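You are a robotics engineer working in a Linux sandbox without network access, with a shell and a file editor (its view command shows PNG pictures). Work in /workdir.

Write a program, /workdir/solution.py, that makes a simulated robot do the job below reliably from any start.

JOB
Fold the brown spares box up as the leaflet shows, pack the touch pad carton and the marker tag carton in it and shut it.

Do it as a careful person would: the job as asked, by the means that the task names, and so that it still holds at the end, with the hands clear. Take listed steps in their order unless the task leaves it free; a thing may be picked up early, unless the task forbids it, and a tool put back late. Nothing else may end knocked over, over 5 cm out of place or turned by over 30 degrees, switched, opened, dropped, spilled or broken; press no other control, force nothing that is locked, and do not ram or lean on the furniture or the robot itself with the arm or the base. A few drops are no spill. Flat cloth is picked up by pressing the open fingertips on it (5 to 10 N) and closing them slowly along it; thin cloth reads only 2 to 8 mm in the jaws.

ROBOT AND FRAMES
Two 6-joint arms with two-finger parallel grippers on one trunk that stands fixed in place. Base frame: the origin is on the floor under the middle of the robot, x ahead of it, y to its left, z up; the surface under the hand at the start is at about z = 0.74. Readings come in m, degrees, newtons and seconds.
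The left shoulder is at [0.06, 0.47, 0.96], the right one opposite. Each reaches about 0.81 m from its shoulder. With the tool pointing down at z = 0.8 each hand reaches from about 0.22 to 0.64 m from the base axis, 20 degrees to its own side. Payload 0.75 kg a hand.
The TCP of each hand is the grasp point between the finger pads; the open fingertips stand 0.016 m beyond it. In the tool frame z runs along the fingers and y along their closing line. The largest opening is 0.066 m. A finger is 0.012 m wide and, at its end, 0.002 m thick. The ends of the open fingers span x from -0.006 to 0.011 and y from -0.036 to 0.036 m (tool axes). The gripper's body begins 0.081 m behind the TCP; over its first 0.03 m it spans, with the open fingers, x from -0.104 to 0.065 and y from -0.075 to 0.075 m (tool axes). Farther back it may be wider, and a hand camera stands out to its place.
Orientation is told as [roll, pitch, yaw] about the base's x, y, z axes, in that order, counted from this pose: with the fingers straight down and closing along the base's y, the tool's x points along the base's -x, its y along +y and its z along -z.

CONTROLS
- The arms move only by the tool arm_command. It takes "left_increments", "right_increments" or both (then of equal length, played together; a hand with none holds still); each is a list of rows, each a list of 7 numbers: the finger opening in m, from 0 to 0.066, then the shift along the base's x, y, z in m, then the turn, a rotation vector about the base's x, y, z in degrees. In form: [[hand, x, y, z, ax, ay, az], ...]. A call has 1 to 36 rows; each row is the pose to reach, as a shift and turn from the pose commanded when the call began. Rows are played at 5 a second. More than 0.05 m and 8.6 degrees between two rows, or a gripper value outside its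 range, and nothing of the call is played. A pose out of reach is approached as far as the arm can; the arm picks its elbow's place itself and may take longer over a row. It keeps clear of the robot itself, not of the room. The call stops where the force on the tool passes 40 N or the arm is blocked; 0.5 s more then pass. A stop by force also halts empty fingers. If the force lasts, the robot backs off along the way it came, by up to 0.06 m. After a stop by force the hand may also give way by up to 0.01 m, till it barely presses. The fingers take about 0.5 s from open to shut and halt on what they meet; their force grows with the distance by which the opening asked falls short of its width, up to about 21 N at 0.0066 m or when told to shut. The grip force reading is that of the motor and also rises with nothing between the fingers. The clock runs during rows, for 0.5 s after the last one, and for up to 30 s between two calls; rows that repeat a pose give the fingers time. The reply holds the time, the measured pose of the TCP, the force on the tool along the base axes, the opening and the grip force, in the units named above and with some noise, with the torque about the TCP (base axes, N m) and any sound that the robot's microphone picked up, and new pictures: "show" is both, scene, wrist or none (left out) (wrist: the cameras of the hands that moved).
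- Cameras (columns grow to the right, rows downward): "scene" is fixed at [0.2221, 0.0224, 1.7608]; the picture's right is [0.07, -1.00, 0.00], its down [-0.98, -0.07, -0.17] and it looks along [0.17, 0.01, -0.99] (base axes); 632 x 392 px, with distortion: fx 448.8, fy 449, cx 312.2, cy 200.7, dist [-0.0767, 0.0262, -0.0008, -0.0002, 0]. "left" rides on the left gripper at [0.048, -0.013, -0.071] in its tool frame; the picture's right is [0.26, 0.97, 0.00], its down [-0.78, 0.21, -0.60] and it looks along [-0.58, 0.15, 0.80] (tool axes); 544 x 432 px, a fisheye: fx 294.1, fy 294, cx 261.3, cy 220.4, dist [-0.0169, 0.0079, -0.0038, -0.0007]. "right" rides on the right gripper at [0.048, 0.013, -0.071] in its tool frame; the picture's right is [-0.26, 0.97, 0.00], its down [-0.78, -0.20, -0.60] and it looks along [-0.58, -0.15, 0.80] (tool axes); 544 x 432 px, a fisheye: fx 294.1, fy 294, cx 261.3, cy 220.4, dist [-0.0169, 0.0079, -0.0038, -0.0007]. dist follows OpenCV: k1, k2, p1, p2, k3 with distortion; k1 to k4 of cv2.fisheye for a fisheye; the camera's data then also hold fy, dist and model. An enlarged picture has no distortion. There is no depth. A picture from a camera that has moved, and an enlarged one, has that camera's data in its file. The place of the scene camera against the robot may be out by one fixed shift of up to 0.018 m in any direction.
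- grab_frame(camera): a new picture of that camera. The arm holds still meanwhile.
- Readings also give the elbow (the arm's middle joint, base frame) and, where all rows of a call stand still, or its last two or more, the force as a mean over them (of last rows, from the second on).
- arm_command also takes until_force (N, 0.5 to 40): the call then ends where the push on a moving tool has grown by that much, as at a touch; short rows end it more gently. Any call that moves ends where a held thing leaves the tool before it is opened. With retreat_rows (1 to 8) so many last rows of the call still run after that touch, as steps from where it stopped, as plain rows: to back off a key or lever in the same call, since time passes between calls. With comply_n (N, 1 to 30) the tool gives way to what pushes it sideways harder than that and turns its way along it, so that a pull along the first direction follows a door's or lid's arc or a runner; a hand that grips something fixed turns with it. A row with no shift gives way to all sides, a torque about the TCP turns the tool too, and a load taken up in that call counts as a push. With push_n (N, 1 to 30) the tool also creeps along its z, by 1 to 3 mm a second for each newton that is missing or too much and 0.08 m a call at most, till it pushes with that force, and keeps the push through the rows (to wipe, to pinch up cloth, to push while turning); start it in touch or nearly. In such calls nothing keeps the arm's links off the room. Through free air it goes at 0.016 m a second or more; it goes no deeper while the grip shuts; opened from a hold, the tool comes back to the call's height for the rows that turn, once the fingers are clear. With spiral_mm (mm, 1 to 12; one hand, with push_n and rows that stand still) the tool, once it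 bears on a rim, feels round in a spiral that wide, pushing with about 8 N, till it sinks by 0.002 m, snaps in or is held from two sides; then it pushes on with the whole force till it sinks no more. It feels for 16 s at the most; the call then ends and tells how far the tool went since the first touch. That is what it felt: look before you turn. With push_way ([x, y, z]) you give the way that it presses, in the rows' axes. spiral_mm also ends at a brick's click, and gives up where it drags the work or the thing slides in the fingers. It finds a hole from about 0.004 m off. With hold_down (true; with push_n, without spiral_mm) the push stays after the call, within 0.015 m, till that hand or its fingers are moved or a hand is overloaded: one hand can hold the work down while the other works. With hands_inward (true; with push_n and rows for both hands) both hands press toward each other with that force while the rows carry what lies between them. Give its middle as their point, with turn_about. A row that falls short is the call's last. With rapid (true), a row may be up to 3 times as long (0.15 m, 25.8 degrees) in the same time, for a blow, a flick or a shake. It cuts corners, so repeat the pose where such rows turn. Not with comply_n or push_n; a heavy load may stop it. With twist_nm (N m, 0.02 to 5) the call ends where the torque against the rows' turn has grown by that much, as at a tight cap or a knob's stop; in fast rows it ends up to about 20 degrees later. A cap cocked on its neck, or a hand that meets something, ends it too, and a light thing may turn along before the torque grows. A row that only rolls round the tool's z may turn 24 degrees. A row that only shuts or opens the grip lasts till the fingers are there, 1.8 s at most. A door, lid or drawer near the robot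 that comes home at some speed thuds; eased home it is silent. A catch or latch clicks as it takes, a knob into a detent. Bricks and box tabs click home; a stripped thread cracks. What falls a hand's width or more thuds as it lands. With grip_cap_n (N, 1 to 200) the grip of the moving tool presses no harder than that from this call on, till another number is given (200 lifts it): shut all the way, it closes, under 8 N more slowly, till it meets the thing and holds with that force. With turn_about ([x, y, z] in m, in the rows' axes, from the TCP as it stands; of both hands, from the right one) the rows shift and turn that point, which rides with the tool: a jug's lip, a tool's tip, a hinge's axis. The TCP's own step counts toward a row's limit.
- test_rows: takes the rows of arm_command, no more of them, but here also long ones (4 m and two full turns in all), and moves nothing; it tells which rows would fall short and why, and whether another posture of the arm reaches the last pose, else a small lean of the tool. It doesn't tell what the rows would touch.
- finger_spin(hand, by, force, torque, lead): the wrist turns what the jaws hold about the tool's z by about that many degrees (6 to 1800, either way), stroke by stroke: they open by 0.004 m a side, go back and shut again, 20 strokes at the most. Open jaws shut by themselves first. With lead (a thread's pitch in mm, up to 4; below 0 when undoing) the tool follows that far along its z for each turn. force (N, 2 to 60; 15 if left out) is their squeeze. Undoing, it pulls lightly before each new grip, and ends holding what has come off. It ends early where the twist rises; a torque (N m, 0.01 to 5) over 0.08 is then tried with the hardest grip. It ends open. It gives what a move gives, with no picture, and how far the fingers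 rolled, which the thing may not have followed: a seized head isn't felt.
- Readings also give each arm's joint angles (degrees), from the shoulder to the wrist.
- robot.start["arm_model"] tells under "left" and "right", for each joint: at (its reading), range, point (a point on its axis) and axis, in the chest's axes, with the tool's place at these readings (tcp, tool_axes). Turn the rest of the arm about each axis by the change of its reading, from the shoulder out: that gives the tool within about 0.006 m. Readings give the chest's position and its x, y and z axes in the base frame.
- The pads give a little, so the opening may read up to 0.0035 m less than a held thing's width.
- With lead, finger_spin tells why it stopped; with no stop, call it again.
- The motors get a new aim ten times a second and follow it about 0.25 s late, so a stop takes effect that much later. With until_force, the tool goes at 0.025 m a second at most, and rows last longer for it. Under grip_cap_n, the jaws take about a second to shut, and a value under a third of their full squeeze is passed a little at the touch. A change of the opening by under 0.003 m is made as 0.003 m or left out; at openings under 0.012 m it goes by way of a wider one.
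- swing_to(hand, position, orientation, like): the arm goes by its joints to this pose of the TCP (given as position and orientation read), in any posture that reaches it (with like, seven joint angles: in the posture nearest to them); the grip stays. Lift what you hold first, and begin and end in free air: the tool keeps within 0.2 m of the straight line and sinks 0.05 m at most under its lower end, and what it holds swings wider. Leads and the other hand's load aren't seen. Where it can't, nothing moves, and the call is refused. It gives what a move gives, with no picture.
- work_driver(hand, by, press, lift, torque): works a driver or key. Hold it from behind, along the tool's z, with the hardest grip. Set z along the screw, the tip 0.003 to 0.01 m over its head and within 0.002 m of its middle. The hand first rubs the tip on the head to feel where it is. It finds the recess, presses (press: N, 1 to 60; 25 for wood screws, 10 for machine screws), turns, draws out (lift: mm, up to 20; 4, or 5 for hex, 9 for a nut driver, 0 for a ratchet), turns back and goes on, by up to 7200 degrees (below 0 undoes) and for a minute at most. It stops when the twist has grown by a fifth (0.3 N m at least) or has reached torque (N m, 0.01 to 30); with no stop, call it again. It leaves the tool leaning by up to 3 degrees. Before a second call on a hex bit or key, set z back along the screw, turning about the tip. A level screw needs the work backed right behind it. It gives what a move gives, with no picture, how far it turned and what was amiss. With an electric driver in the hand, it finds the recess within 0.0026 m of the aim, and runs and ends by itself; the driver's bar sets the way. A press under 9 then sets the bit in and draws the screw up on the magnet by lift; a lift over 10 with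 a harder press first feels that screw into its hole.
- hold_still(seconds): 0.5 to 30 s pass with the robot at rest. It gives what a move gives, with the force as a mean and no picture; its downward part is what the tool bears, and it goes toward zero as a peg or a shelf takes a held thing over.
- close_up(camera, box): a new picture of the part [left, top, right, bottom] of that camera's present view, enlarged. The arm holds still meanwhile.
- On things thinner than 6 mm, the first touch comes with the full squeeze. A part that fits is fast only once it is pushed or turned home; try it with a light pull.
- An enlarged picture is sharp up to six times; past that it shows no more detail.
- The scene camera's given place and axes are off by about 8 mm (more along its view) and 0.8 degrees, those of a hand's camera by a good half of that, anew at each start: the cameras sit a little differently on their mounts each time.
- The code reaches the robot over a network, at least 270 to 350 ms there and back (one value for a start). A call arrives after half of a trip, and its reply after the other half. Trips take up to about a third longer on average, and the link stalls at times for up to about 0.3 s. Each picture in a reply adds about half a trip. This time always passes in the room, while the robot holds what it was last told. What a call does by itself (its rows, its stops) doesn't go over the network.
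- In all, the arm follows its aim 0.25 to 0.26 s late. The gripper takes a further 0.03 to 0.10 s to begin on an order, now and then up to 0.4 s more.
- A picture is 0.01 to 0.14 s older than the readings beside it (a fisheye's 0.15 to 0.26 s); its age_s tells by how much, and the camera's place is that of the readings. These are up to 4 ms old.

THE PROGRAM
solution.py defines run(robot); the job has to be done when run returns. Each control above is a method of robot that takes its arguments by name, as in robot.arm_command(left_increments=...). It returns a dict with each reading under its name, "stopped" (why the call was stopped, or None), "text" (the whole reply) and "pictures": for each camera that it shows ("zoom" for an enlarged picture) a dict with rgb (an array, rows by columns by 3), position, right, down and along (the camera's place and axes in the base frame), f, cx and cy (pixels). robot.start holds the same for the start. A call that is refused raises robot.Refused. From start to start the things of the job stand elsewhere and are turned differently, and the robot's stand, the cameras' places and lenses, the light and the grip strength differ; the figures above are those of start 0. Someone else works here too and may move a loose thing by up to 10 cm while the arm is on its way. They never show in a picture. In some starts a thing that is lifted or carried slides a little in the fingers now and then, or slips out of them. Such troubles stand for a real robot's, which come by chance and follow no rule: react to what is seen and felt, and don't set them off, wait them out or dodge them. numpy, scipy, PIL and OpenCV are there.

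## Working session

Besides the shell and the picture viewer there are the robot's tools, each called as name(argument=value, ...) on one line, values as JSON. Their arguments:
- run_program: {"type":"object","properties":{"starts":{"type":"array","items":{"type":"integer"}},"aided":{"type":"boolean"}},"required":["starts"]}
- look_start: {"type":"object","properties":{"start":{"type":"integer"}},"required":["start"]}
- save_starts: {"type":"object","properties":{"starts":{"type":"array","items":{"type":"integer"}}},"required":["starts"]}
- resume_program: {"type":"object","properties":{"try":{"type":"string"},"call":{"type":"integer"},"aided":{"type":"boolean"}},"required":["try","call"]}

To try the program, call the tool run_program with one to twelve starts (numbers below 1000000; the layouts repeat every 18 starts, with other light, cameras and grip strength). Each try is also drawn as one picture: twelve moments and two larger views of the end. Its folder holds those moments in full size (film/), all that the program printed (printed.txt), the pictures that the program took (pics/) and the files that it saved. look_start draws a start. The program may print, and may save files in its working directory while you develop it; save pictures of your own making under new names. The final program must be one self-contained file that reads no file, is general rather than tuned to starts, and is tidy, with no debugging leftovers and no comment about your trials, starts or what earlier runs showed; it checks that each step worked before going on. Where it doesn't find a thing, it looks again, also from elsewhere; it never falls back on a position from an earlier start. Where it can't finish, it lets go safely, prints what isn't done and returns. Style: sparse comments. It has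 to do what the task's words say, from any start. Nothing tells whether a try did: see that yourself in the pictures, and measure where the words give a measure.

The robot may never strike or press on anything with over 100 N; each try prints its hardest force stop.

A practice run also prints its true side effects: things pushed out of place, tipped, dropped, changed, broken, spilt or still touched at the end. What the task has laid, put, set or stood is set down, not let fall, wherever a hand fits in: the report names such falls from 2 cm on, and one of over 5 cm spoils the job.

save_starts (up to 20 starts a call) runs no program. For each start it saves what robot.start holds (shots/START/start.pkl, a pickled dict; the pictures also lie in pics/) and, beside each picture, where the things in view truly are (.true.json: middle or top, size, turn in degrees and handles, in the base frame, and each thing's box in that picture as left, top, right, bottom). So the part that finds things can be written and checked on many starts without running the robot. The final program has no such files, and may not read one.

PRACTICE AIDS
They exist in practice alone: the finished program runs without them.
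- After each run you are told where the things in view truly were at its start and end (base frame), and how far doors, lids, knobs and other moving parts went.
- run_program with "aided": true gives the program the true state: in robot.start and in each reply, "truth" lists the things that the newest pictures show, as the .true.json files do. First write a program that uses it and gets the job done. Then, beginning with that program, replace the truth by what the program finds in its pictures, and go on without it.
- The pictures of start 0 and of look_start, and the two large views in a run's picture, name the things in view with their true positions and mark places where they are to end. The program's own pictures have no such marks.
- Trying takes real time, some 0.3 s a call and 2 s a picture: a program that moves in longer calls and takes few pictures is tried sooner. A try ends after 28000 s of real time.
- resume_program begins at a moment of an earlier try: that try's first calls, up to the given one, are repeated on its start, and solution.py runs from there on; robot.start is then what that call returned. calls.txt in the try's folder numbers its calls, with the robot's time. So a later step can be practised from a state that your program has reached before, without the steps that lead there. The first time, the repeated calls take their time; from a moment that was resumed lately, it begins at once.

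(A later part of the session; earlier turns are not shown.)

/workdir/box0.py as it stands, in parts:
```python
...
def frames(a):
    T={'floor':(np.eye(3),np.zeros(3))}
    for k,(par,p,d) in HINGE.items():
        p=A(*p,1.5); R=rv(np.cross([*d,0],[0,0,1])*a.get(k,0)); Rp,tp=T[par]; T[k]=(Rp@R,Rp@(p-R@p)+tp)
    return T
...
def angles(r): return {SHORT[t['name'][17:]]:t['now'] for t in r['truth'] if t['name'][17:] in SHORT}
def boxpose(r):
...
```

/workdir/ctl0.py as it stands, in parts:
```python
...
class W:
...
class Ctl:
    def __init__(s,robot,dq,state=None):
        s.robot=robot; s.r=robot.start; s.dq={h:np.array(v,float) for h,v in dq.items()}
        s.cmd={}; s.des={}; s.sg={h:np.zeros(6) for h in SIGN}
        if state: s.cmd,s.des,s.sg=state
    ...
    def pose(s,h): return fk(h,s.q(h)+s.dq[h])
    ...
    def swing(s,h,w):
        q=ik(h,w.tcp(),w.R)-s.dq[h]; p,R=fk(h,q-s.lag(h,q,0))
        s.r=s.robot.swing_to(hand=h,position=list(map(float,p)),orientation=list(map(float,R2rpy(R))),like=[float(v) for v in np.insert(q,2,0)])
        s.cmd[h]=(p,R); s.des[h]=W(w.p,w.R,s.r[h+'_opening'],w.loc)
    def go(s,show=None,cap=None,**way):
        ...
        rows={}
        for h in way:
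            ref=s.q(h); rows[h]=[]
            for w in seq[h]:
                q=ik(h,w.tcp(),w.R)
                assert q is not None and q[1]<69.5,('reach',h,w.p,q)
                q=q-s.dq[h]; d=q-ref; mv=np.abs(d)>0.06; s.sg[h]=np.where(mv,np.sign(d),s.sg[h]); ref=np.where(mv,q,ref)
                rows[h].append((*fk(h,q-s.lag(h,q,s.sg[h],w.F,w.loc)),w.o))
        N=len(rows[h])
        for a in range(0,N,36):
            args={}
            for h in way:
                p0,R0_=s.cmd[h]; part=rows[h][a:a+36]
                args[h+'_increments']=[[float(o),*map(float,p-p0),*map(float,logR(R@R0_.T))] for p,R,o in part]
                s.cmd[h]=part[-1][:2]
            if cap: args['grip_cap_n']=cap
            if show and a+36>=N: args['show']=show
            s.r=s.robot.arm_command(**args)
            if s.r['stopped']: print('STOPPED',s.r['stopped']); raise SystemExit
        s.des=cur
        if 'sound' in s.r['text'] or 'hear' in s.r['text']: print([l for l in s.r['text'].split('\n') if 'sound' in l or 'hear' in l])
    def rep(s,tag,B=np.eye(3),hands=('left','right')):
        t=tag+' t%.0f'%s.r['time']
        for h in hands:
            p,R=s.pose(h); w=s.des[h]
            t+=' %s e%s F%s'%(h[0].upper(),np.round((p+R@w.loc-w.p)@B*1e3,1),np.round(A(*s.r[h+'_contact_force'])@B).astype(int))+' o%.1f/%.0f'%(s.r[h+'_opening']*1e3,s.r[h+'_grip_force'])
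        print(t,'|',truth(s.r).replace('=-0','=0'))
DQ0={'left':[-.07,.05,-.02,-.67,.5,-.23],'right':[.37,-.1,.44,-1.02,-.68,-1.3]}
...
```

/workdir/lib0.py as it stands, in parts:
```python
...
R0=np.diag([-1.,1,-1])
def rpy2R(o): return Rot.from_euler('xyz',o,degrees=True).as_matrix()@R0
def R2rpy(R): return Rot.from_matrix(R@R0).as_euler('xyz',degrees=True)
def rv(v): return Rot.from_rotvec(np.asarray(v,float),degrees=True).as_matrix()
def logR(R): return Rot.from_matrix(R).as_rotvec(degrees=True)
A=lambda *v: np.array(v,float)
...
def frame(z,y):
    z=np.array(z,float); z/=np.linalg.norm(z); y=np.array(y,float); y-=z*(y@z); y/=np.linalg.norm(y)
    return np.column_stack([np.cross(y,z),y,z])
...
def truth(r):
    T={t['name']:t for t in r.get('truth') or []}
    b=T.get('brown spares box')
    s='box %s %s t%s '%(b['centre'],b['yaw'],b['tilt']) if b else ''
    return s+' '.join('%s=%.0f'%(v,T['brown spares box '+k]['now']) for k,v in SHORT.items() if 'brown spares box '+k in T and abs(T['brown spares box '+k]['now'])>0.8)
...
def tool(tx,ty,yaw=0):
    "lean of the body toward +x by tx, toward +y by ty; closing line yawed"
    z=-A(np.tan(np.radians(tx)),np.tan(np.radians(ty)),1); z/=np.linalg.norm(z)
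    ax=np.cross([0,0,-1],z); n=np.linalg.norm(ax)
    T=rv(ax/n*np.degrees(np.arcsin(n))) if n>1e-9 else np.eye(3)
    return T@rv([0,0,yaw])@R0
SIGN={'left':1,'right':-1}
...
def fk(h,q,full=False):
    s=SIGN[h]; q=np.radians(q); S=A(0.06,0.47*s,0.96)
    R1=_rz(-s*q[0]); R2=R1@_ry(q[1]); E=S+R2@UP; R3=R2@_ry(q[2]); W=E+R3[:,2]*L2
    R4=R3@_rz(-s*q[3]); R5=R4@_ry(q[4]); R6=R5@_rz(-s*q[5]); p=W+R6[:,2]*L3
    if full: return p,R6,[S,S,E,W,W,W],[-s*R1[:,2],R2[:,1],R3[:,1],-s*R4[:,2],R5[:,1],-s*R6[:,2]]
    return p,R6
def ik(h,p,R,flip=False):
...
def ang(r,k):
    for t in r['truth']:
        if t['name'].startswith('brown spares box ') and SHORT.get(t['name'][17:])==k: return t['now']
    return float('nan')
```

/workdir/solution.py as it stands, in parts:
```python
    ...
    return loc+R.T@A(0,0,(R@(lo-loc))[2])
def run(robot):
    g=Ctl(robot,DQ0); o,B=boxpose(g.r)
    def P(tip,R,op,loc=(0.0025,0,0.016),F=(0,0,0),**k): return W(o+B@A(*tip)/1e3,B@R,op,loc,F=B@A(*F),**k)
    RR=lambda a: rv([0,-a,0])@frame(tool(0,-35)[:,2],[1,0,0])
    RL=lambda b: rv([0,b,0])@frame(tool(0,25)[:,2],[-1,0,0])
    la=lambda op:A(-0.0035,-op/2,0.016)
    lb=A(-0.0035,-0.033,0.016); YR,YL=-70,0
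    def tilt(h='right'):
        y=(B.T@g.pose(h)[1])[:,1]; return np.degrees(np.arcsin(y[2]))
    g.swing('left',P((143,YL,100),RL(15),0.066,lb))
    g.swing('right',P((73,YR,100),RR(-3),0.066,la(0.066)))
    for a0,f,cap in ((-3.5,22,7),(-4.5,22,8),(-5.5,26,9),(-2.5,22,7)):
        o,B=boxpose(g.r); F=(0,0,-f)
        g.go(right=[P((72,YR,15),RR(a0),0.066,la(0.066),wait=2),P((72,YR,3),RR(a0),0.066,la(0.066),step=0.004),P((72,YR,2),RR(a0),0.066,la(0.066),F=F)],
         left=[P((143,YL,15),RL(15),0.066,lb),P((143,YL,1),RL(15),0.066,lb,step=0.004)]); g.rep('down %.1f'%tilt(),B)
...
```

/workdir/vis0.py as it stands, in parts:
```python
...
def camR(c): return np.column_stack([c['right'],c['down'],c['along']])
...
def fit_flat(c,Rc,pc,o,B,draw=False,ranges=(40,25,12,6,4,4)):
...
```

run_program(starts=[0], aided=true)

```text
start 0: the program crashed; ended at 4 s after 3 calls; force stops 0; side effects: none; picture: runs/013_start0/film.png
truly, at the start (base frame, m): brown spares box middle [0.353, 0.09, 0.741], turned 7.0 degrees; touch pad carton middle [0.399, -0.21, 0.749], turned 90.0 degrees; brown spares box inside top [0.353, 0.092, 0.743], turned 7.0 degrees; marker tag carton middle [0.566, -0.256, 0.749], turned 21.0 degrees; tennis ball middle [0.31, -0.326, 0.777], turned -84.0 degrees; brown spares box inner wall middle [0.374, -0.079, 0.741], turned to 0.0 degrees (shut 90.0, open 0.0); brown spares box wall top middle [0.371, -0.052, 0.741], turned to -0.0 degrees (shut 90.0, open 0.0); small black dish middle [0.31, -0.326, 0.75], turned -84.0 degrees; brown spares box front wall middle [0.368, -0.025, 0.741], turned to -0.0 degrees (shut 90.0, open 0.0); brown spares box left front ear middle [0.258, -0.04, 0.741], turned to -0.0 degrees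 (shut 90.0, open 0.0); brown spares box right front ear middle [0.477, -0.013, 0.741], turned to -0.0 degrees (shut 90.0, open 0.0); brown spares box left side middle [0.243, 0.076, 0.741], turned to 0.0 degrees (shut 90.0, open 0.0); brown spares box left back ear middle [0.229, 0.19, 0.741], turned to 0.0 degrees (shut 90.0, open 0.0); brown spares box back wall middle [0.339, 0.205, 0.741], turned to -0.0 degrees (shut 90.0, open 0.0); brown spares box right side middle [0.463, 0.104, 0.741], turned to 0.0 degrees (shut 90.0, open 0.0); brown spares box right back ear middle [0.448, 0.218, 0.741], turned to 0.0 degrees (shut 90.0, open 0.0)
truly, at the end (base frame, m): brown spares box middle [0.353, 0.09, 0.741], turned 7.0 degrees; touch pad carton middle [0.399, -0.21, 0.749], turned 90.0 degrees; brown spares box inside top [0.353, 0.092, 0.743], turned 7.0 degrees; marker tag carton middle [0.566, -0.256, 0.749], turned 21.0 degrees; brown spares box right front ear middle [0.477, -0.013, 0.741], turned to -0.0 degrees (shut 90.0, open 0.0); brown spares box right side middle [0.463, 0.104, 0.741], turned to 0.0 degrees (shut 90.0, open 0.0); brown spares box front wall middle [0.368, -0.025, 0.741], turned to -0.0 degrees (shut 90.0, open 0.0); brown spares box right back ear middle [0.448, 0.218, 0.741], turned to 0.0 degrees (shut 90.0, open 0.0); brown spares box wall top middle [0.371, -0.052, 0.741], turned to -0.0 degrees (shut 90.0, open 0.0); brown spares box inner wall middle [0.374, -0.079, 0.741], turned to 0.0 degrees (shut 90.0, open 0.0); brown spares box back wall middle [0.339, 0.205, 0.741], turned to -0.0 degrees (shut 90.0, open 0.0); brown spares box left front ear middle [0.258, -0.04, 0.741], turned to -0.0 degrees (shut 90.0, open 0.0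); box leaflet middle [0.711, 0.196, 0.873], turned -78.0 degrees; brown spares box left side middle [0.243, 0.076, 0.741], turned to 0.0 degrees (shut 90.0, open 0.0); brown spares box right lid wing middle [0.424, 0.33, 0.741], turned to 0.0 degrees (shut 90.0, open 0.0); brown spares box lid middle [0.325, 0.314, 0.741], turned to 0.0 degrees (shut 90.0, open 0.0)
truly, parts that move: brown spares box inner wall turns from 90 (shut) to 0 (open) degrees: 0 at the start, 0 to 0 on the way, 0 at the end; brown spares box wall top turns from 90 (shut) to 0 (open) degrees: -0 at the start, -0 to -0 on the way, -0 at the end; brown spares box front wall turns from 90 (shut) to 0 (open) degrees: -0 at the start, -0 to -0 on the way, -0 at the end; brown spares box left front ear turns from 90 (shut) to 0 (open) degrees: -0 at the start, -0 to -0 on the way, -0 at the end; brown spares box right front ear turns from 90 (shut) to 0 (open) degrees: -0 at the start, -0 to -0 on the way, -0 at the end; brown spares box left side turns from 90 (shut) to 0 (open) degrees: 0 at the start, 0 to 0 on the way, 0 at the end; brown spares box left back ear turns from 90 (shut) to 0 (open) degrees: 0 at the start, 0 to 0 on the way, 0 at the end; brown spares box back wall turns from 90 (shut) to 0 (open) degrees: -0 at the start, -0 to -0 on the way, -0 at the end
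Traceback (most recent call last):
  File "solution.py", line 200, in run
    g.go(right=[P((72,YR,15),RR(a0),0.066,la(0.066),wait=2),P((72,YR,3),RR(a0),0.066,la(0.066),step=0.004),P((72,YR,2),RR(a0),0.066,la(0.066),F=F)],
    ~~~~^^^^^^^^^^^^^^^^^^^^^^^^^^^^^^^^^^^^^^^^^^^^^^^^^^^^^^^^^^^^^^^^^^^^^^^^^^^^^^^^^^^^^^^^^^^^^^^^^^^^^^^^^^^^^^^^^^^^^^^^^^^^^^^^^^^^^^^^^^^^
  File "solution.py", line 171, in go
    s.r=s.robot.arm_command(**args)
        ~~~~~~~~~~~~~~~~~~~^^^^^^^^
Refused: row 12 steps farther than a row can; nothing moved
```

```bash
cd /workdir && python - <<'E'
s=open('ctl0.py').read()
s=s.replace("""        N=len(rows[h])
""","""        prev={h:s.cmd[h] for h in way}; fine={h:[] for h in way}
        for i in range(len(rows[h])):
            m=max(int(np.ceil(max(np.linalg.norm(rows[h][i][0]-prev[h][0])/0.045,np.linalg.norm(logR(rows[h][i][1]@prev[h][1].T))/8,0.5))) for h in way)
            for h in way:
                p,R,o=rows[h][i]; p0,R0_=prev[h][:2]
                fine[h]+=[(p0+(p-p0)*k/m,rv(logR(R@R0_.T)*k/m)@R0_,o) for k in range(1,m+1)]; prev[h]=rows[h][i]
        rows=fine; N=len(rows[h])
""")
open('ctl0.py','w').write(s)
E
cat lib0.py box0.py ctl0.py e8.py > solution.py
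```

```text
(no output)
```

run_program(starts=[0], aided=true)

```text
start 0: the program ran to its end; ended at 37 s after 18 calls; force stops 0; side effects: none; picture: runs/014_start0/film.png
truly, at the start (base frame, m): brown spares box middle [0.353, 0.09, 0.741], turned 7.0 degrees; touch pad carton middle [0.399, -0.21, 0.749], turned 90.0 degrees; brown spares box inside top [0.353, 0.092, 0.743], turned 7.0 degrees; marker tag carton middle [0.566, -0.256, 0.749], turned 21.0 degrees; tennis ball middle [0.31, -0.326, 0.777], turned -84.0 degrees; brown spares box inner wall middle [0.374, -0.079, 0.741], turned to 0.0 degrees (shut 90.0, open 0.0); brown spares box wall top middle [0.371, -0.052, 0.741], turned to -0.0 degrees (shut 90.0, open 0.0); small black dish middle [0.31, -0.326, 0.75], turned -84.0 degrees; brown spares box front wall middle [0.368, -0.025, 0.741], turned to -0.0 degrees (shut 90.0, open 0.0); brown spares box left front ear middle [0.258, -0.04, 0.741], turned to -0.0 degrees (shut 90.0, open 0.0); brown spares box right front ear middle [0.477, -0.013, 0.741], turned to -0.0 degrees (shut 90.0, open 0.0); brown spares box left side middle [0.243, 0.076, 0.741], turned to 0.0 degrees (shut 90.0, open 0.0); brown spares box left back ear middle [0.229, 0.19, 0.741], turned to 0.0 degrees (shut 90.0, open 0.0); brown spares box back wall middle [0.339, 0.205, 0.741], turned to -0.0 degrees (shut 90.0, open 0.0); brown spares box right side middle [0.463, 0.104, 0.741], turned to 0.0 degrees (shut 90.0, open 0.0); brown spares box right back ear middle [0.448, 0.218, 0.741], turned to 0.0 degrees (shut 90.0, open 0.0)
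truly, at the end (base frame, m): brown spares box middle [0.359, 0.081, 0.742], turned 7.0 degrees; touch pad carton middle [0.399, -0.21, 0.749], turned 90.0 degrees; brown spares box inside top [0.359, 0.083, 0.743], turned 7.0 degrees; marker tag carton middle [0.566, -0.256, 0.749], turned 21.0 degrees; brown spares box right side middle [0.469, 0.095, 0.742], turned to 0.0 degrees (shut 90.0, open 0.0); brown spares box right front ear middle [0.483, -0.022, 0.742], turned to 0.1 degrees (shut 90.0, open 0.0); brown spares box right back ear middle [0.455, 0.209, 0.742], turned to 0.0 degrees (shut 90.0, open 0.0); brown spares box front wall middle [0.373, -0.034, 0.742], turned to 0.1 degrees (shut 90.0, open 0.0); brown spares box wall top middle [0.376, -0.061, 0.742], turned to -0.0 degrees (shut 90.0, open 0.0); brown spares box inner wall middle [0.379, -0.087, 0.742], turned to -0.0 degrees (shut 90.0, open 0.0); brown spares box back wall middle [0.345, 0.196, 0.742], turned to -0.0 degrees (shut 90.0, open 0.0); brown spares box left front ear middle [0.263, -0.049, 0.742], turned to 0.0 degrees (shut 90.0, open 0.0); brown spares box right lid wing middle [0.431, 0.321, 0.742], turned to 0.1 degrees (shut 90.0, open 0.0); brown spares box left side middle [0.249, 0.068, 0.742], turned to 0.0 degrees (shut 90.0, open 0.0); box leaflet middle [0.711, 0.196, 0.873], turned -78.0 degrees; brown spares box lid middle [0.331, 0.306, 0.741], turned to 0.0 degrees (shut 90.0, open 0.0)
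truly, parts that move: brown spares box inner wall turns from 90 (shut) to 0 (open) degrees: 0 at the start, 0 to 0 on the way, -0 at the end; brown spares box wall top turns from 90 (shut) to 0 (open) degrees: -0 at the start, -0 to -0 on the way, -0 at the end; brown spares box front wall turns from 90 (shut) to 0 (open) degrees: -0 at the start, -0 to 0.1 on the way, 0.1 at the end; brown spares box left front ear turns from 90 (shut) to 0 (open) degrees: -0 at the start, -0 to -0 on the way, 0 at the end; brown spares box right front ear turns from 90 (shut) to 0 (open) degrees: -0 at the start, -0 to 0.1 on the way, 0.1 at the end; brown spares box left side turns from 90 (shut) to 0 (open) degrees: 0 at the start, 0 to 0 on the way, 0 at the end; brown spares box left back ear turns from 90 (shut) to 0 (open) degrees: 0 at the start, 0 to 0 on the way, 0 at the end; brown spares box back wall turns from 90 (shut) to 0 (open) degrees: -0 at the start, -0 to -0 on the way, -0 at the end
down 0.5 t7 L e[ 0.2 -0.7  0.6] F[-5  5  4] o66.0/0 R e[ 2.1 -2.2 -1.1] F[-4  2 20] o65.6/0 | box [0.353, 0.09, 0.741] 7.0 t0 
pinch 0.4 t9 R e[-2.6 -2.6 -1.4] F[ 4  6 26] o52.8/4 | box [0.353, 0.09, 0.741] 7.0 t0 
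 -2:2.1,0.0,o43
down -0.5 t15 L e[0.2 0.8 0.8] F[-8  6  5] o66.0/0 R e[ 2.9 -3.7 -1.2] F[-10  -3  23] o66.0/0 | box [0.354, 0.088, 0.741] 7.0 t0 
pinch 0.0 t17 R e[ 0.7 -3.7 -0.8] F[-4  2 18] o58.4/9 | box [0.354, 0.088, 0.741] 7.0 t0 
 -2:2.1,0.0,o45
down -0.7 t23 L e[ 1.7 -1.2  2.1] F[-4  4  3] o66.0/0 R e[ 4.4 -4.3 -1.2] F[-2  2 28] o66.0/0 | box [0.356, 0.086, 0.741] 7.0 t0 
pinch -0.7 t25 R e[ 1.8 -4.3 -1.3] F[ 5  7 32] o57.2/8 | box [0.356, 0.086, 0.741] 7.0 t0 
 -2:2.5,0.1,o37
down 1.1 t32 L e[ 2.4 -0.9  1.2] F[-3  3  4] o66.0/0 R e[ 0.2 -0.7 -1. ] F[-2  3 21] o65.6/0 | box [0.358, 0.085, 0.741] 7.0 t0 
pinch 1.1 t34 R e[-6.4 -1.4 -1.4] F[ 6  7 27] o48.8/4 | box [0.358, 0.085, 0.741] 7.0 t0 
 -2:2.2,0.1,o40
```

```bash
cd /workdir && ls runs/014_start0 runs/014_start0/pics; head -c 1500 runs/014_start0/calls.txt; cat runs/014_start0/pics/004_right.json; python cal1.py | head -6; cat cal0.py
```

```text
runs/014_start0:
calls.txt
film
film.png
pics
printed.txt
solution.py

runs/014_start0/pics:
000_left.json
000_left.png
000_right.json
000_right.png
000_scene.json
000_scene.png
005_right.json
005_right.png
010_right.json
010_right.png
015_right.json
015_right.png
020_right.json
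020_right.png
1 1.7 s swing_to
2 3.7 s swing_to
3 7.2 s arm_command
4 9.3 s arm_command
5 10.7 s arm_command
6 12.2 s arm_command
7 14.9 s arm_command
8 16.9 s arm_command
9 18.7 s arm_command
10 20.2 s arm_command
11 22.8 s arm_command
12 24.9 s arm_command
13 26.9 s arm_command
14 28.8 s arm_command
15 31.6 s arm_command
16 34.0 s arm_command
17 35.3 s arm_command
18 36.8 s arm_command
0 left 14 off [-0.07  0.05 -0.02 -0.67  0.5  -0.23] mount [-2.1 -1.8 -0.3 -0.2  0.3 -0. ] flex [0. 0. 0. 0. 0. 0.] bl [0. 0. 0. 0. 0. 0.] res mm [0.9  1.31 1.63] deg [0.32 0.19 0.23]
0 left 14 off [ 0.02 -0.38  0.23 -1.08  0.29 -0.05] mount [-1.3 -2.  -0.7 -0.   0.4 -0. ] flex [ 0.    0.07 -0.1  -1.76  0.26 -0.67] bl [0. 0. 0. 0. 0. 0.] res mm [0.85 1.16 1.56] deg [0.32 0.14 0.22]
0 left 14 off [ 0.   -0.39  0.31 -1.14  0.29 -0.03] mount [-1.4 -2.2 -0.7  0.   0.4 -0. ] flex [ 0.    0.08 -0.15 -2.04 -0.8  -0.42] bl [ 0.   -0.06  0.05  0.05  0.24 -0.03] res mm [0.72 1.14 1.52] deg [0.33 0.14 0.25]
0 right 11 off [ 0.37 -0.1   0.44 -1.02 -0.68 -1.3 ] mount [-0.9  2.1 -0.5  0.2  0.1 -0.1] flex [0. 0. 0. 0. 0. 0.] bl [0. 0. 0. 0. 0. 0.] res mm [0.6  0.23 0.6 ] deg [0.09 0.21 0.08]
0 right 11 off [ 0.37 -0.27  0.79 -1.06 -0.69 -1.27] mount [-0.8  2.2 -0.6  0.2  0.1 -0.1] flex [-0.    0.02 -0.11 -0.15  0.24 -0.09] bl [0. 0. 0. 0. 0. 0.] res mm [0.59 0.24 0.58] deg [0.08 0.21 0.08]
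0 right 11 off [ 0.38 -0.24  0.7  -1.07 -0.69 -1.27] mount [-0.8  2.2 -0.6  0.2  0.1 -0.1] flex [-0.    0.03 -0.12 -0.15  0.37  0.14] bl [ 0.   -0.04  0.11 -0.   -0.03 -0.03] res mm [0.58 0.23 0.58] deg [0.08 0.22 0.08]
from lib0 import *
exec(open('vis0.py').read())
import pickle,sys; from mont import mont
run,st=sys.argv[1],int(sys.argv[2])
x,y,a=json.load(open('true_pose.json'))[st]; o=A(x,y,0.74); B=rv([0,0,a])
log=pickle.load(open(f'runs/{run}/log.pkl','rb')); V=[]; out=[]
for k,(h,_,_,r) in enumerate(log):
    if k%7!=6: continue
    if st==9 and r['truth'][0]['centre'][0]<0.415: o=A(0.412,0.003,0.74)
    c=r['pictures'][h]; Rc,pc,n,e,v=fit_flat(c,camR(c),c['position'],o,B,True)
    if v is None: continue
    V.append(v); p=A(*r[h+'_position']); R=rpy2R(r[h+'_orientation']); D=Rc@camR(c).T; pt=pc+D@(p-c['position'])
    print(h[0],n,'%.2f'%e,'dp',np.round((pt-p)*1e3,1),'tool',np.round(R.T@(pt-p)*1e3,1),'drot',np.round(logR(D),1),'tool',np.round(R.T@logR(D),1),np.round(joints(r,h)))
    out.append((h,joints(r,h),n,e,pc,Rc,c['position'],camR(c),p,R,joints(log[k-1][3],h)))
pickle.dump(out,open(f'cal{st}.pkl','wb'))
mont(V[:6]+V[-6:],'v/a.png',4,0.7)cat: runs/014_start0/pics/004_right.json: No such file or directory
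```

```bash
cd /workdir && cat > an1.py <<'E'
from lib0 import *
exec(open('vis0.py').read()); exec(open('ctl0.py').read())
import pickle,sys
s=pickle.load(open('shots/0/start.pkl','rb'))
MO={'left':A(-2.1,-1.8,-0.3,-0.2,0.3,0),'right':A(-0.9,2.1,-0.5,0.2,0.1,-0.1)}
def load(f):
    j=json.load(open(f+'.json')); c={k:(np.array(v) if isinstance(v,list) else v) for k,v in j.items()}
    c['rgb']=cv2.cvtColor(cv2.imread(f+'.png'),cv2.COLOR_BGR2RGB); return c
for f,h,x,y in (('runs/011_start0/pics/003_right','right',.3532,.09),('runs/014_start0/pics/005_right','right',.3532,.09),('runs/014_start0/pics/010_right','right',.354,.088),('runs/014_start0/pics/015_right','right',.356,.086),('runs/014_start0/pics/020_right','right',.358,.085),('runs/011_start0/pics/003_left','left',.3532,.09)):
    c=load(f); c0=s['pictures'][h]; R=rpy2R(s[h+'_orientation']); p=A(*s[h+'_position']); m=R.T@(c0['position']-p); M=R.T@camR(c0)
    R=camR(c)@M.T; p=c['position']-R@m; q=ik(h,p,R)
    pt,Rt=fk(h,q+DQ0[h]); m2=m+MO[h][:3]/1e3; M2=rv(MO[h][3:])@M
    B=rv([0,0,7.14]); o=A(x,y,0.74)
    Rc,pc,n,e,v=fit_flat(c,Rt@M2,pt+Rt@m2,o,B,ranges=(12,6,4,4))
    Rv=Rc@M2.T; pv=pc-Rv@m2
    tip=lambda p,R,sg:np.round((p+R@A(-0.0035,sg*0.03,0.016)-o)@B*1e3,1)
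    print(f[-9:],n,'%.2f'%e,'drot',np.round(logR(Rv@Rt.T)@B,1),'A',tip(pt,Rt,-1),tip(pv,Rv,-1),'B',tip(pt,Rt,1),tip(pv,Rv,1),'dq',np.round(ik(h,pv,Rv)-q-DQ0[h],1))
E
python an1.py
```

```text
003_right 26 0.06 drot [-0.3  3.6 -1.2] A [ 77.  -71.7   2. ] [ 77.  -71.    0.5] B [136.9 -69.4   1.4] [136.9 -70.   -3.9] dq [-0.5  3.5 -6.4  0.1  5.   3.8]
005_right 28 0.07 drot [ 0.   0.8 -0.3] A [ 71.9 -72.1   1.5] [ 72.2 -71.2   2.9] B [131.8 -69.1   2. ] [132.1 -68.5   2.5] dq [-0.1  0.6 -1.5 -0.   1.2  1. ]
010_right 30 0.08 drot [-1.2  1.  -0. ] A [ 74.9 -74.    1.8] [ 75.5 -73.1   0.6] B [134.8 -71.3   1.8] [135.4 -70.5  -0.4] dq [ 0.2  2.  -4.1 -1.6  3.   2.5]
015_right 28 0.07 drot [-1.1  0.8 -0.1] A [ 76.6 -73.7   1.4] [ 76.2 -73.6   0.7] B [136.5 -71.    0.7] [136.1 -71.   -1. ] dq [ 0.2  1.4 -3.  -1.3  2.3  2. ]
020_right 27 0.07 drot [ 0.6  0.7 -0.4] A [ 68.1 -70.5   1.5] [ 67.5 -69.4   4. ] B [128.  -66.6   2.7] [127.4 -66.    4.5] dq [-0.1 -0.1  0.1  0.9  0.2  0.1]
/003_left 51 0.10 drot [0.8 0.1 0. ] A [140.3   4.7   1.6] [140.2   3.8   1.6] B [82.3  4.8 17.1] [82.2  3.6 17.1] dq [ 0.3  0.3 -0.9 -1.   0.6  1.3]
```

```bash
cd /workdir
python - <<'E'
s=open('/workdir/ctl0.py').read()
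s=s.replace("s.cmd={}; s.des={};","s.log=[]; s.cmd={}; s.des={};")
s=s.replace("""            if s.r['stopped']: print('STOPPED'""","""            s.log.append((dict(s.cmd),{h:s.sg[h].copy() for h in SIGN},{h:(w.p,w.R,w.o,w.loc,w.F) for h,w in cur.items()},s.r))
            if s.r['stopped']: print('STOPPED'""")
s+='''
def run(robot):
    import pickle
    g=Ctl(robot,DQ0)
    try: main(robot,g)
    finally: pickle.dump(g.log,open('log.pkl','wb'))
'''
open('/workdir/ctl0.py','w').write(s)
E
cat > e9.py <<'E'
def main(robot,g):
    o,B=boxpose(g.r)
    def P(tip,R,op,loc=(0.0025,0,0.016),F=(0,0,0),**k): return W(o+B@A(*tip)/1e3,B@R,op,loc,F=B@A(*F),**k)
    RL=lambda a: rv([0,-a,0])@frame([0,0,-1],[-1,0,0])
    RR=lambda b: rv([0,b,0])@frame(tool(0,-35)[:,2],[1,0,0])
    la=lambda op:A(0.0025,op/2,0.016)
    lb=A(-0.0035,0.033,0.016); YR,YL=-72,15
    def tilt(h='left'):
        y=(B.T@g.pose(h)[1])[:,1]; return np.degrees(np.arcsin(-y[2]))
    g.swing('left',P((73,YL,100),RL(-3),0.066,la(0.066)))
    g.swing('right',P((143,YR,40),RR(15),0.066,lb))
    def side():
      nonlocal o,B
      for a0,f,cap in ((-3.5,18,7),(-4.5,18,8),(-5.5,22,8)):
        o,B=boxpose(g.r); F=(0,0,-f)
        g.go(left=[P((71,YL,15),RL(a0),0.066,la(0.066),wait=2),P((71,YL,3),RL(a0),0.066,la(0.066),step=0.004),P((71,YL,2),RL(a0),0.066,la(0.066),F=F)],
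         right=[P((143,YR,15),RR(15),0.066,lb),P((143,YR,1),RR(15),0.066,lb,step=0.004)]); g.rep('down %.1f'%tilt(),B)
        g.go(left=[P((71,YL,2),RL(a0),0.0,la(0.063),wait=5,F=F)],cap=cap,show='wrist'); g.rep('pinch %.1f'%tilt(),B,['left'])
        op=g.r['left_opening']; t=''
        for a in (-2,0,2,4,5):
            g.go(left=[P((71,YL,2),RL(a),0.0,la(op),F=F)]); t+=' %d:%.1f,%.1f,o%.1f'%(a,tilt(),ang(g.r,'Rs'),g.r['left_opening']*1e3)
            if g.r['left_opening']<op-0.003 or ang(g.r,'Rs')>6.5: break
        print(t)
        if ang(g.r,'Rs')>3: break
        g.go(left=[P((71,YL,20),RL(a),g.r['left_opening'],la(op),step=0.05),P((71,YL,20),RL(a),0.066,la(0.066))],right=[P((143,YR,15),RR(15),0.066,lb)])
      else: return
      o,B=boxpose(g.r)
      g.go(right=[P((133,YR,1),RR(15),0.066,lb,step=0.004),P((133,YR,2),RR(15),0.066,lb,F=(-2,0,0))],show='wrist'); g.rep('under',B)
      d=g.des['left']; g.go(left=[W(d.p,d.R,0.066,la(0.066),F=d.F,wait=2)]); g.rep('let go',B)
      lc=A(-0.0035,0.033,0.008)
      def arc(t,f=7):
        a=np.radians(t-1.8); b=np.interp(t,[50,80],[15,0])
        return P((86.5+48.3*np.cos(a),YR,1.5+48.3*np.sin(a)),RR(b),0.066,lc,F=(-f*np.sin(a)-3*np.cos(a)*(f>0),0,f*np.cos(a)))
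      t=10
      for top,back in ((20,10),(35,12),(55,20),(80,40)):
        g.go(right=[arc(a) for a in range(t+5,top+1,5)],show='wrist'); g.rep('up%d'%top,B,['right'])
        if ang(g.r,'Rs')<3: return
        if back>10: g.go(right=[arc(a,f) for a,f in zip(np.linspace(top,back,5),(5,3,2,1,0.01))]); g.rep(' back%d'%back,B,['right'])
        t=back if back>10 else top
      if ang(g.r,'Rs')<30: return
      g.go(right=[P((140,YR-20,70),RR(0),0.066,lb),P((60,-170,120),RR(0),0.066,lb)]); g.rep('free',B,[])
      o,B=boxpose(g.r)
      def cl(t,op,r=8,**k):
        a=np.radians(t); return P((86.5+r*np.cos(a),YL,1.5+r*np.sin(a)),RL(t-90),op,**k)
      g.go(left=[P((71,YL,10),RL(0),0.066,la(0.066)),cl(80,0.003,jump=False,step=0.005),cl(80,0,wait=3)],cap=200,show='wrist'); g.rep('clamp',B,['left'])
      for top in (100,110,120,130,138):
        o,B=boxpose(g.r)
        g.go(left=[cl(90,0,wait=2),cl(top,0,F=(0,0,-3))]); g.rep('over%d'%top,B,['left'])
        g.go(left=[cl(90,0),cl(90,0.05,r=12,wait=2)]); g.rep('  rel',B,[])
      for k in range(2):
        g.r=robot.hold_still(seconds=25); g.rep('wait',B,[])
    side()
    for h in SIGN:
        d=g.des[h]; g.go(**{h:[W(d.p+A(0,0,0.08),d.R,0.066,d.loc)]})
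    o,B=boxpose(g.r)
    g.swing('left',P((0,-40,90),tool(0,10),0.066))
    RW=lambda b: rv([b,0,0])@frame([0,0,-1],[0,1,0]); lw=A(0.0025,-0.033,0.016)
    g.swing('right',P((0,-205,60),RW(40),0.066,lw))
    RH=frame(tool(0,10)[:,2],[-1,0,0])
    g.swing('left',P((0,-40,90),RH,0.066))
    g.go(left=[P((0,-40,10),RH,0.066),P((0,-40,3),RH,0.066,F=(0,0,-22))],right=[P((0,-200,10),RW(40),0.066,lw),P((0,-200,0),RW(40),0.066,lw,step=0.004)]); g.rep('w0',B)
    for fz,fy in ((5,0),(10,0),(15,0),(15,8),(15,14),(15,20),(10,20),(5,14),(0,10),(-3,8)):
        g.go(right=[P((0,-200 if fy==0 else -192,0 if fz>0 else 5),RW(40),0.066,lw,F=(0,fy,-fz))],show='wrist' if fy==20 else None); g.rep('w %d %d'%(fz,fy),B,['right'])
E
cat lib0.py box0.py ctl0.py e9.py > solution.py
```

```text
(no output)
```

run_program(starts=[0], aided=true)

```text
start 0: the program crashed; ended at 2 s after 1 calls; force stops 0; side effects: none; picture: runs/015_start0/film.png
truly, at the start (base frame, m): brown spares box middle [0.353, 0.09, 0.741], turned 7.0 degrees; touch pad carton middle [0.399, -0.21, 0.749], turned 90.0 degrees; brown spares box inside top [0.353, 0.092, 0.743], turned 7.0 degrees; marker tag carton middle [0.566, -0.256, 0.749], turned 21.0 degrees; tennis ball middle [0.31, -0.326, 0.777], turned -84.0 degrees; brown spares box inner wall middle [0.374, -0.079, 0.741], turned to 0.0 degrees (shut 90.0, open 0.0); brown spares box wall top middle [0.371, -0.052, 0.741], turned to -0.0 degrees (shut 90.0, open 0.0); small black dish middle [0.31, -0.326, 0.75], turned -84.0 degrees; brown spares box front wall middle [0.368, -0.025, 0.741], turned to -0.0 degrees (shut 90.0, open 0.0); brown spares box left front ear middle [0.258, -0.04, 0.741], turned to -0.0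 degrees (shut 90.0, open 0.0); brown spares box right front ear middle [0.477, -0.013, 0.741], turned to -0.0 degrees (shut 90.0, open 0.0); brown spares box left side middle [0.243, 0.076, 0.741], turned to 0.0 degrees (shut 90.0, open 0.0); brown spares box left back ear middle [0.229, 0.19, 0.741], turned to 0.0 degrees (shut 90.0, open 0.0); brown spares box back wall middle [0.339, 0.205, 0.741], turned to -0.0 degrees (shut 90.0, open 0.0); brown spares box right side middle [0.463, 0.104, 0.741], turned to 0.0 degrees (shut 90.0, open 0.0); brown spares box right back ear middle [0.448, 0.218, 0.741], turned to 0.0 degrees (shut 90.0, open 0.0)
truly, at the end (base frame, m): brown spares box middle [0.353, 0.09, 0.741], turned 7.0 degrees; touch pad carton middle [0.399, -0.21, 0.749], turned 90.0 degrees; brown spares box inside top [0.353, 0.092, 0.743], turned 7.0 degrees; marker tag carton middle [0.566, -0.256, 0.749], turned 21.0 degrees; brown spares box right side middle [0.463, 0.104, 0.741], turned to 0.0 degrees (shut 90.0, open 0.0); brown spares box right back ear middle [0.448, 0.218, 0.741], turned to 0.0 degrees (shut 90.0, open 0.0); brown spares box right front ear middle [0.477, -0.013, 0.741], turned to -0.0 degrees (shut 90.0, open 0.0); brown spares box back wall middle [0.339, 0.205, 0.741], turned to -0.0 degrees (shut 90.0, open 0.0); brown spares box front wall middle [0.368, -0.025, 0.741], turned to -0.0 degrees (shut 90.0, open 0.0); brown spares box wall top middle [0.371, -0.052, 0.741], turned to -0.0 degrees (shut 90.0, open 0.0); brown spares box right lid wing middle [0.424, 0.33, 0.741], turned to 0.0 degrees (shut 90.0, open 0.0); brown spares box inner wall middle [0.374, -0.079, 0.741], turned to 0.0 degrees (shut 90.0,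 open 0.0); brown spares box left side middle [0.243, 0.076, 0.741], turned to 0.0 degrees (shut 90.0, open 0.0); tennis ball middle [0.31, -0.326, 0.777], turned -84.0 degrees; box leaflet middle [0.711, 0.196, 0.873], turned -78.0 degrees; brown spares box lid middle [0.325, 0.314, 0.741], turned to 0.0 degrees (shut 90.0, open 0.0)
truly, parts that move: brown spares box inner wall turns from 90 (shut) to 0 (open) degrees: 0 at the start, 0 to 0 on the way, 0 at the end; brown spares box wall top turns from 90 (shut) to 0 (open) degrees: -0 at the start, -0 to -0 on the way, -0 at the end; brown spares box front wall turns from 90 (shut) to 0 (open) degrees: -0 at the start, -0 to -0 on the way, -0 at the end; brown spares box left front ear turns from 90 (shut) to 0 (open) degrees: -0 at the start, -0 to -0 on the way, -0 at the end; brown spares box right front ear turns from 90 (shut) to 0 (open) degrees: -0 at the start, -0 to -0 on the way, -0 at the end; brown spares box left side turns from 90 (shut) to 0 (open) degrees: 0 at the start, 0 to 0 on the way, 0 at the end; brown spares box left back ear turns from 90 (shut) to 0 (open) degrees: 0 at the start, 0 to 0 on the way, 0 at the end; brown spares box back wall turns from 90 (shut) to 0 (open) degrees: -0 at the start, -0 to -0 on the way, -0 at the end
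Traceback (most recent call last):
  File "solution.py", line 198, in run
    try: main(robot,g)
         ~~~~^^^^^^^^^
  File "solution.py", line 210, in main
    g.swing('right',P((143,YR,40),RR(15),0.066,lb))
    ~~~~~~~^^^^^^^^^^^^^^^^^^^^^^^^^^^^^^^^^^^^^^^^
  File "solution.py", line 139, in swing
    q=ik(h,w.tcp(),w.R)-s.dq[h]; p,R=fk(h,q-s.lag(h,q,0))
      ~~~~~~~~~~~~~~~~~^~~~~~~~
TypeError: unsupported operand type(s) for -: 'NoneType' and 'float'
```

```bash
cd /workdir && cat > dry.py <<'E'
"dry run of solution.py against a kinematic stand-in: python dry.py start"
import sys,pickle,json,io,contextlib,traceback,os
ns={}; exec(compile(open('solution.py').read(),'solution.py','exec'),ns); globals().update({k:v for k,v in ns.items() if not k.startswith('__')})
st=int(sys.argv[1]) if len(sys.argv)>1 else 0
class Mock:
    class Refused(Exception): pass
    def __init__(s):
        s.start=pickle.load(open(f'shots/{st}/start.pkl','rb')); t=json.load(open(f'shots/{st}/pics/000_scene.true.json'))
        s.start['truth']=t['things'] if isinstance(t,dict) else t; s.r=dict(s.start); s.n=0; s.q={}
        s.c={h:(A(*s.r[h+'_position']),rpy2R(s.r[h+'_orientation'])) for h in SIGN}
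    def put(s,h,p,R,o=None,jump=False):
        q=ik(h,p,R); assert q is not None,('reach',h,p)
        if q[1]>69.5 or q[4]<14 or abs(q[5])>172 or abs(q[3])>172 or q[4]>120 or (not jump and h in s.q and np.abs(q-s.q[h]).max()>20): print('  WARN call',s.n,h,q.round(),file=sys.stderr)
        s.q[h]=q; s.r=dict(s.r); s.r[h+'_position']=list(p); s.r[h+'_orientation']=list(R2rpy(R))
        if o is not None: s.r[h+'_opening']=o if o>0 or s.r[h+'_opening']<0.05 else 0.06
    def arm_command(s,**k):
        s.n+=1
        for h in SIGN:
            rows=k.get(h+'_increments')
            if not rows: continue
            assert len(rows)<=36; p0,R0=s.c[h]; pp,RR=p0,R0
            for r in rows:
                p,R=p0+r[1:4],rv(r[4:])@R0; assert np.linalg.norm(p-pp)<=0.05 and np.linalg.norm(logR(R@RR.T))<=8.6 and 0<=r[0]<=0.066; pp,RR=p,R
                s.put(h,p,R,r[0])
            s.c[h]=(p,R)
        s.r['stopped']=None; return s.r
    def swing_to(s,hand,position,orientation,like=None):
        s.n+=1; s.c[hand]=(A(*position),rpy2R(orientation)); s.put(hand,*s.c[hand],jump=True); return s.r
    def hold_still(s,seconds): return s.r
ns['ang']=lambda r,k:45.0; ns['DRY']=True
m=Mock()
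with contextlib.redirect_stdout(io.StringIO()): ns['run'](m)
print('dry ok',m.n,'calls')
if os.path.exists('log.pkl'): os.remove('log.pkl')
E
python - <<'E'
s=open('/workdir/ctl0.py').read()
s=s.replace('''
def run(robot):''','''
def drag(g,x,y,yaw,n=2):
    for k in range(n):
        o,B=boxpose(g.r); a=np.degrees(np.arctan2(B[1,0],B[0,0])); d=A(x,y,o[2])-o
        if np.linalg.norm(d)<0.006 and abs(a-yaw)<1.5: break
        at={'left':A(-0.02,0.17,0.003),'right':A(-0.02,-0.06,0.003)}; R={'left':tool(0,8,-45),'right':tool(0,-8,45)}; way={}
        for h in SIGN:
            p0=o+B@at[h]; p1=o+d+rv([0,0,yaw])@at[h]; u=(p1-p0)/np.linalg.norm(p1-p0)
            if k==0: g.swing(h,W(p0+A(0,0,0.08),R[h],0.066))
            way[h]=[W(p0+A(0,0,0.015),R[h],0.0,wait=2),W(p0,R[h],0.0,F=(0,0,-8),step=0.005),W(p0,R[h],0,F=u*4-A(0,0,8)),W(p1,R[h],0,F=u*4-A(0,0,8),step=0.008),W(p1,R[h],0,wait=1),W(p1+A(0,0,0.03),R[h],0)]
        g.go(**way,cap=200); g.rep('drag',B,[])
    g.go(**{h:[W(w.p+A(0,0,0.06),w.R,0.066,w.loc)] for h,w in g.des.items()}) if g.des else 0
def run(robot):''')
s=s.replace("        print(t,'|',truth(s.r).replace('=-0','=0'))","""        o,B=boxpose(s.r); print(t,'| %.0f %.0f %.1f'%(o[0]*1e3,o[1]*1e3,np.degrees(np.arctan2(B[1,0],B[0,0]))),' '.join('%s=%.0f'%kv for kv in angles(s.r).items() if abs(kv[1])>0.8))""")
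open('/workdir/ctl0.py','w').write(s)
s=open('/workdir/e9.py').read()
s=s.replace("    o,B=boxpose(g.r)\n    def P","    drag(g,0.34,0.06,-3); o,B=boxpose(g.r)\n    if 'DRY' in globals(): o=A(.34,.06,.74); B=rv([0,0,-3]); globals()['boxpose']=lambda r:(o,B)\n    def P",1)
open('/workdir/e9.py','w').write(s)
E
cat lib0.py box0.py ctl0.py e9.py > solution.py; python dry.py 0 2>&1 | tail -20
```

```text
  WARN call 26 left [ 57.  41.  90. -42.  36. 177.]
  WARN call 28 left [ 57.  41.  91. -44.  35. 180.]
  WARN call 28 left [  59.   43.   93.  -54.   35. -170.]
  WARN call 29 left [ 57.  41.  90. -44.  36. 180.]
  WARN call 30 left [ 57.  41.  89. -40.  36. 174.]
  WARN call 30 left [  58.   41.   92.  -50.   35. -175.]
  WARN call 31 left [  58.   41.   91.  -50.   35. -175.]
  WARN call 31 left [ 56.  41.  89. -39.  36. 174.]
dry ok 47 calls
```

```bash
cd /workdir && python - <<'E'
s=open('/workdir/e9.py').read()
s=s.replace("""      def cl(t,op,r=8,**k):
        a=np.radians(t); return P((86.5+r*np.cos(a),YL,1.5+r*np.sin(a)),RL(t-90),op,**k)
      g.go(left=[P((71,YL,10),RL(0),0.066,la(0.066)),cl(80,0.003,jump=False,step=0.005),cl(80,0,wait=3)]""","""      def cl(t,op,r=8,**k):
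        a=np.radians(t); return P((86.5+r*np.cos(a),YL,1.5+r*np.sin(a)),RL(t-90)@rv([0,0,180]),op,**k)
      g.go(left=[P((71,YL,90),RL(0),0.066,la(0.066))]); g.swing('left',cl(80,0.066,r=90))
      g.go(left=[cl(70,0.066,r=20),cl(70,0.003,jump=False,step=0.005),cl(80,0,wait=3)]""")
open('/workdir/e9.py','w').write(s)
E
cat lib0.py box0.py ctl0.py e9.py > solution.py; python dry.py 0 2>&1 | tail -20
```

```text
Traceback (most recent call last):
  File "/workdir/dry.py", line 32, in <module>
    with contextlib.redirect_stdout(io.StringIO()): ns['run'](m)
                                                    ~~~~~~~~~^^^
  File "solution.py", line 209, in run
    try: main(robot,g)
         ~~~~^^^^^^^^^
  File "solution.py", line 264, in main
    side()
    ~~~~^^
  File "solution.py", line 257, in side
    g.go(left=[cl(70,0.066,r=20),cl(70,0.003,jump=False,step=0.005),cl(80,0,wait=3)],cap=200,show='wrist'); g.rep('clamp',B,['left'])
    ~~~~^^^^^^^^^^^^^^^^^^^^^^^^^^^^^^^^^^^^^^^^^^^^^^^^^^^^^^^^^^^^^^^^^^^^^^^^^^^^^^^^^^^^^^^^^^^^^^^^^^
  File "solution.py", line 159, in go
    assert q is not None and q[1]<69.5,('reach',h,w.p,q)
           ^^^^^^^^^^^^^^^^^^^^^^^^^^^
AssertionError: ('reach', 'left', array([0.434 , 0.0701, 0.7603]), array([ 42.2323,  74.616 ,  19.0505,  12.7664, 101.788 , -49.8516]))
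```

run_program(starts=[0], aided=true)

```text
start 0: the program ran to its end; ended at 52 s after 26 calls; force stops 1, the hardest at 40 N; side effects: flat box is still touched; picture: runs/016_start0/film.png
truly, at the start (base frame, m): brown spares box middle [0.353, 0.09, 0.741], turned 7.0 degrees; touch pad carton middle [0.399, -0.21, 0.749], turned 90.0 degrees; brown spares box inside top [0.353, 0.092, 0.743], turned 7.0 degrees; marker tag carton middle [0.566, -0.256, 0.749], turned 21.0 degrees; tennis ball middle [0.31, -0.326, 0.777], turned -84.0 degrees; brown spares box inner wall middle [0.374, -0.079, 0.741], turned to 0.0 degrees (shut 90.0, open 0.0); brown spares box wall top middle [0.371, -0.052, 0.741], turned to -0.0 degrees (shut 90.0, open 0.0); small black dish middle [0.31, -0.326, 0.75], turned -84.0 degrees; brown spares box front wall middle [0.368, -0.025, 0.741], turned to -0.0 degrees (shut 90.0, open 0.0); brown spares box left front ear middle [0.258, -0.04, 0.741], turned to -0.0 degrees (shut 90.0, open 0.0); brown spares box right front ear middle [0.477, -0.013, 0.741], turned to -0.0 degrees (shut 90.0, open 0.0); brown spares box left side middle [0.243, 0.076, 0.741], turned to 0.0 degrees (shut 90.0, open 0.0); brown spares box left back ear middle [0.229, 0.19, 0.741], turned to 0.0 degrees (shut 90.0, open 0.0); brown spares box back wall middle [0.339, 0.205, 0.741], turned to -0.0 degrees (shut 90.0, open 0.0); brown spares box right side middle [0.463, 0.104, 0.741], turned to 0.0 degrees (shut 90.0, open 0.0); brown spares box right back ear middle [0.448, 0.218, 0.741], turned to 0.0 degrees (shut 90.0, open 0.0)
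truly, at the end (base frame, m): brown spares box middle [0.339, 0.061, 0.741], turned -2.0 degrees; touch pad carton middle [0.399, -0.21, 0.749], turned 90.0 degrees; brown spares box inside top [0.339, 0.063, 0.743], turned -2.0 degrees; marker tag carton middle [0.566, -0.256, 0.749], turned 21.0 degrees; brown spares box inner wall middle [0.332, -0.109, 0.742], turned to -0.0 degrees (shut 90.0, open 0.0); brown spares box wall top middle [0.334, -0.082, 0.742], turned to -0.0 degrees (shut 90.0, open 0.0); brown spares box front wall middle [0.335, -0.054, 0.742], turned to 0.0 degrees (shut 90.0, open 0.0); brown spares box right side middle [0.45, 0.057, 0.742], turned to 0.2 degrees (shut 90.0, open 0.0); brown spares box left side middle [0.229, 0.066, 0.742], turned to 0.1 degrees (shut 90.0, open 0.0); brown spares box right front ear middle [0.445, -0.061, 0.742], turned to 0.0 degrees (shut 90.0, open 0.0); brown spares box left front ear middle [0.224, -0.052, 0.742], turned to 0.0 degrees (shut 90.0, open 0.0); brown spares box back wall middle [0.344, 0.177, 0.742], turned to 0.0 degrees (shut 90.0, open 0.0); brown spares box right back ear middle [0.454, 0.172, 0.742], turned to 0.1 degrees (shut 90.0, open 0.0); brown spares box left back ear middle [0.234, 0.181, 0.742], turned to 0.0 degrees (shut 90.0, open 0.0); tennis ball middle [0.31, -0.326, 0.777], turned -84.0 degrees; small black dish middle [0.31, -0.326, 0.75], turned -84.0 degrees
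truly, parts that move: brown spares box inner wall turns from 90 (shut) to 0 (open) degrees: 0 at the start, 0 to 0 on the way, -0 at the end; brown spares box wall top turns from 90 (shut) to 0 (open) degrees: -0 at the start, -0 to -0 on the way, -0 at the end; brown spares box front wall turns from 90 (shut) to 0 (open) degrees: -0 at the start, -0 to -0 on the way, 0 at the end; brown spares box left front ear turns from 90 (shut) to 0 (open) degrees: -0 at the start, -0 to -0 on the way, 0 at the end; brown spares box right front ear turns from 90 (shut) to 0 (open) degrees: -0 at the start, -0 to -0 on the way, 0 at the end; brown spares box left side turns from 90 (shut) to 0 (open) degrees: 0 at the start, 0 to 0.1 on the way, 0.1 at the end; brown spares box left back ear turns from 90 (shut) to 0 (open) degrees: 0 at the start, 0 to 0 on the way, 0 at the end; brown spares box back wall turns from 90 (shut) to 0 (open) degrees: -0 at the start, -0 to 0.1 on the way, 0 at the end
drag t9 | 342 65 1.1 
drag t12 | 340 61 -2.1 
down -2.7 t23 L e[-0.7  1.9  1.4] F[-9  7 19] o63.2/0 R e[ 0.3 -0.8 -0.4] F[-11  -9   5] o66.0/0 | 340 61 -2.1 
pinch -2.5 t25 L e[0.7 1.4 1.4] F[ 3 -4 17] o61.2/6 | 341 61 -2.2 
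 -2:-1.4,1.8,o61.2 0:0.6,4.4,o61.0 2:2.4,6.6,o60.8
under t30 L e[1.9 1.3 1.5] F[ 4 -5 14] o60.8/6 R e[-0.6 -0.1 -0.8] F[14 10 -9] o66.0/0 | 341 61 -2.2 Rs=7
let go t32 L e[1.  1.1 1.7] F[-12   9  16] o66.0/0 R e[-1.2 -0.1 -0.4] F[11  7 -9] o66.0/0 | 340 61 -2.3 Rs=5
up20 t33 R e[-18.8  20.6  12.3] F[ 9 10 -8] o66.0/0 | 340 61 -2.3 
w0 t46 L e[-0.3  2.7  2.1] F[ 1 -1 22] o66.0/0 R e[-0.8 -0.6  0.7] F[-5 -6  7] o66.0/0 | 339 61 -2.3 
w 5 0 t47 R e[-0.3 -0.7  0.3] F[-4 -5 10] o64.8/0 | 339 61 -2.3 
w 10 0 t48 R e[-0.3 -0.7  0.2] F[1 2 8] o64.8/0 | 339 61 -2.3 
w 15 0 t49 R e[-0.3 -0.9 -0. ] F[ 0  0 12] o64.0/0 | 339 61 -2.3 
w 15 8 t50 R e[ 0.1 -7.1  0.6] F[ -9 -22  24] o65.8/0 | 339 61 -2.3 
STOPPED stopped in row 1 (right hand): the force on the tool passed its limit at 40 N (the readings are from after the stop); the commanded pose is now the measured one
```

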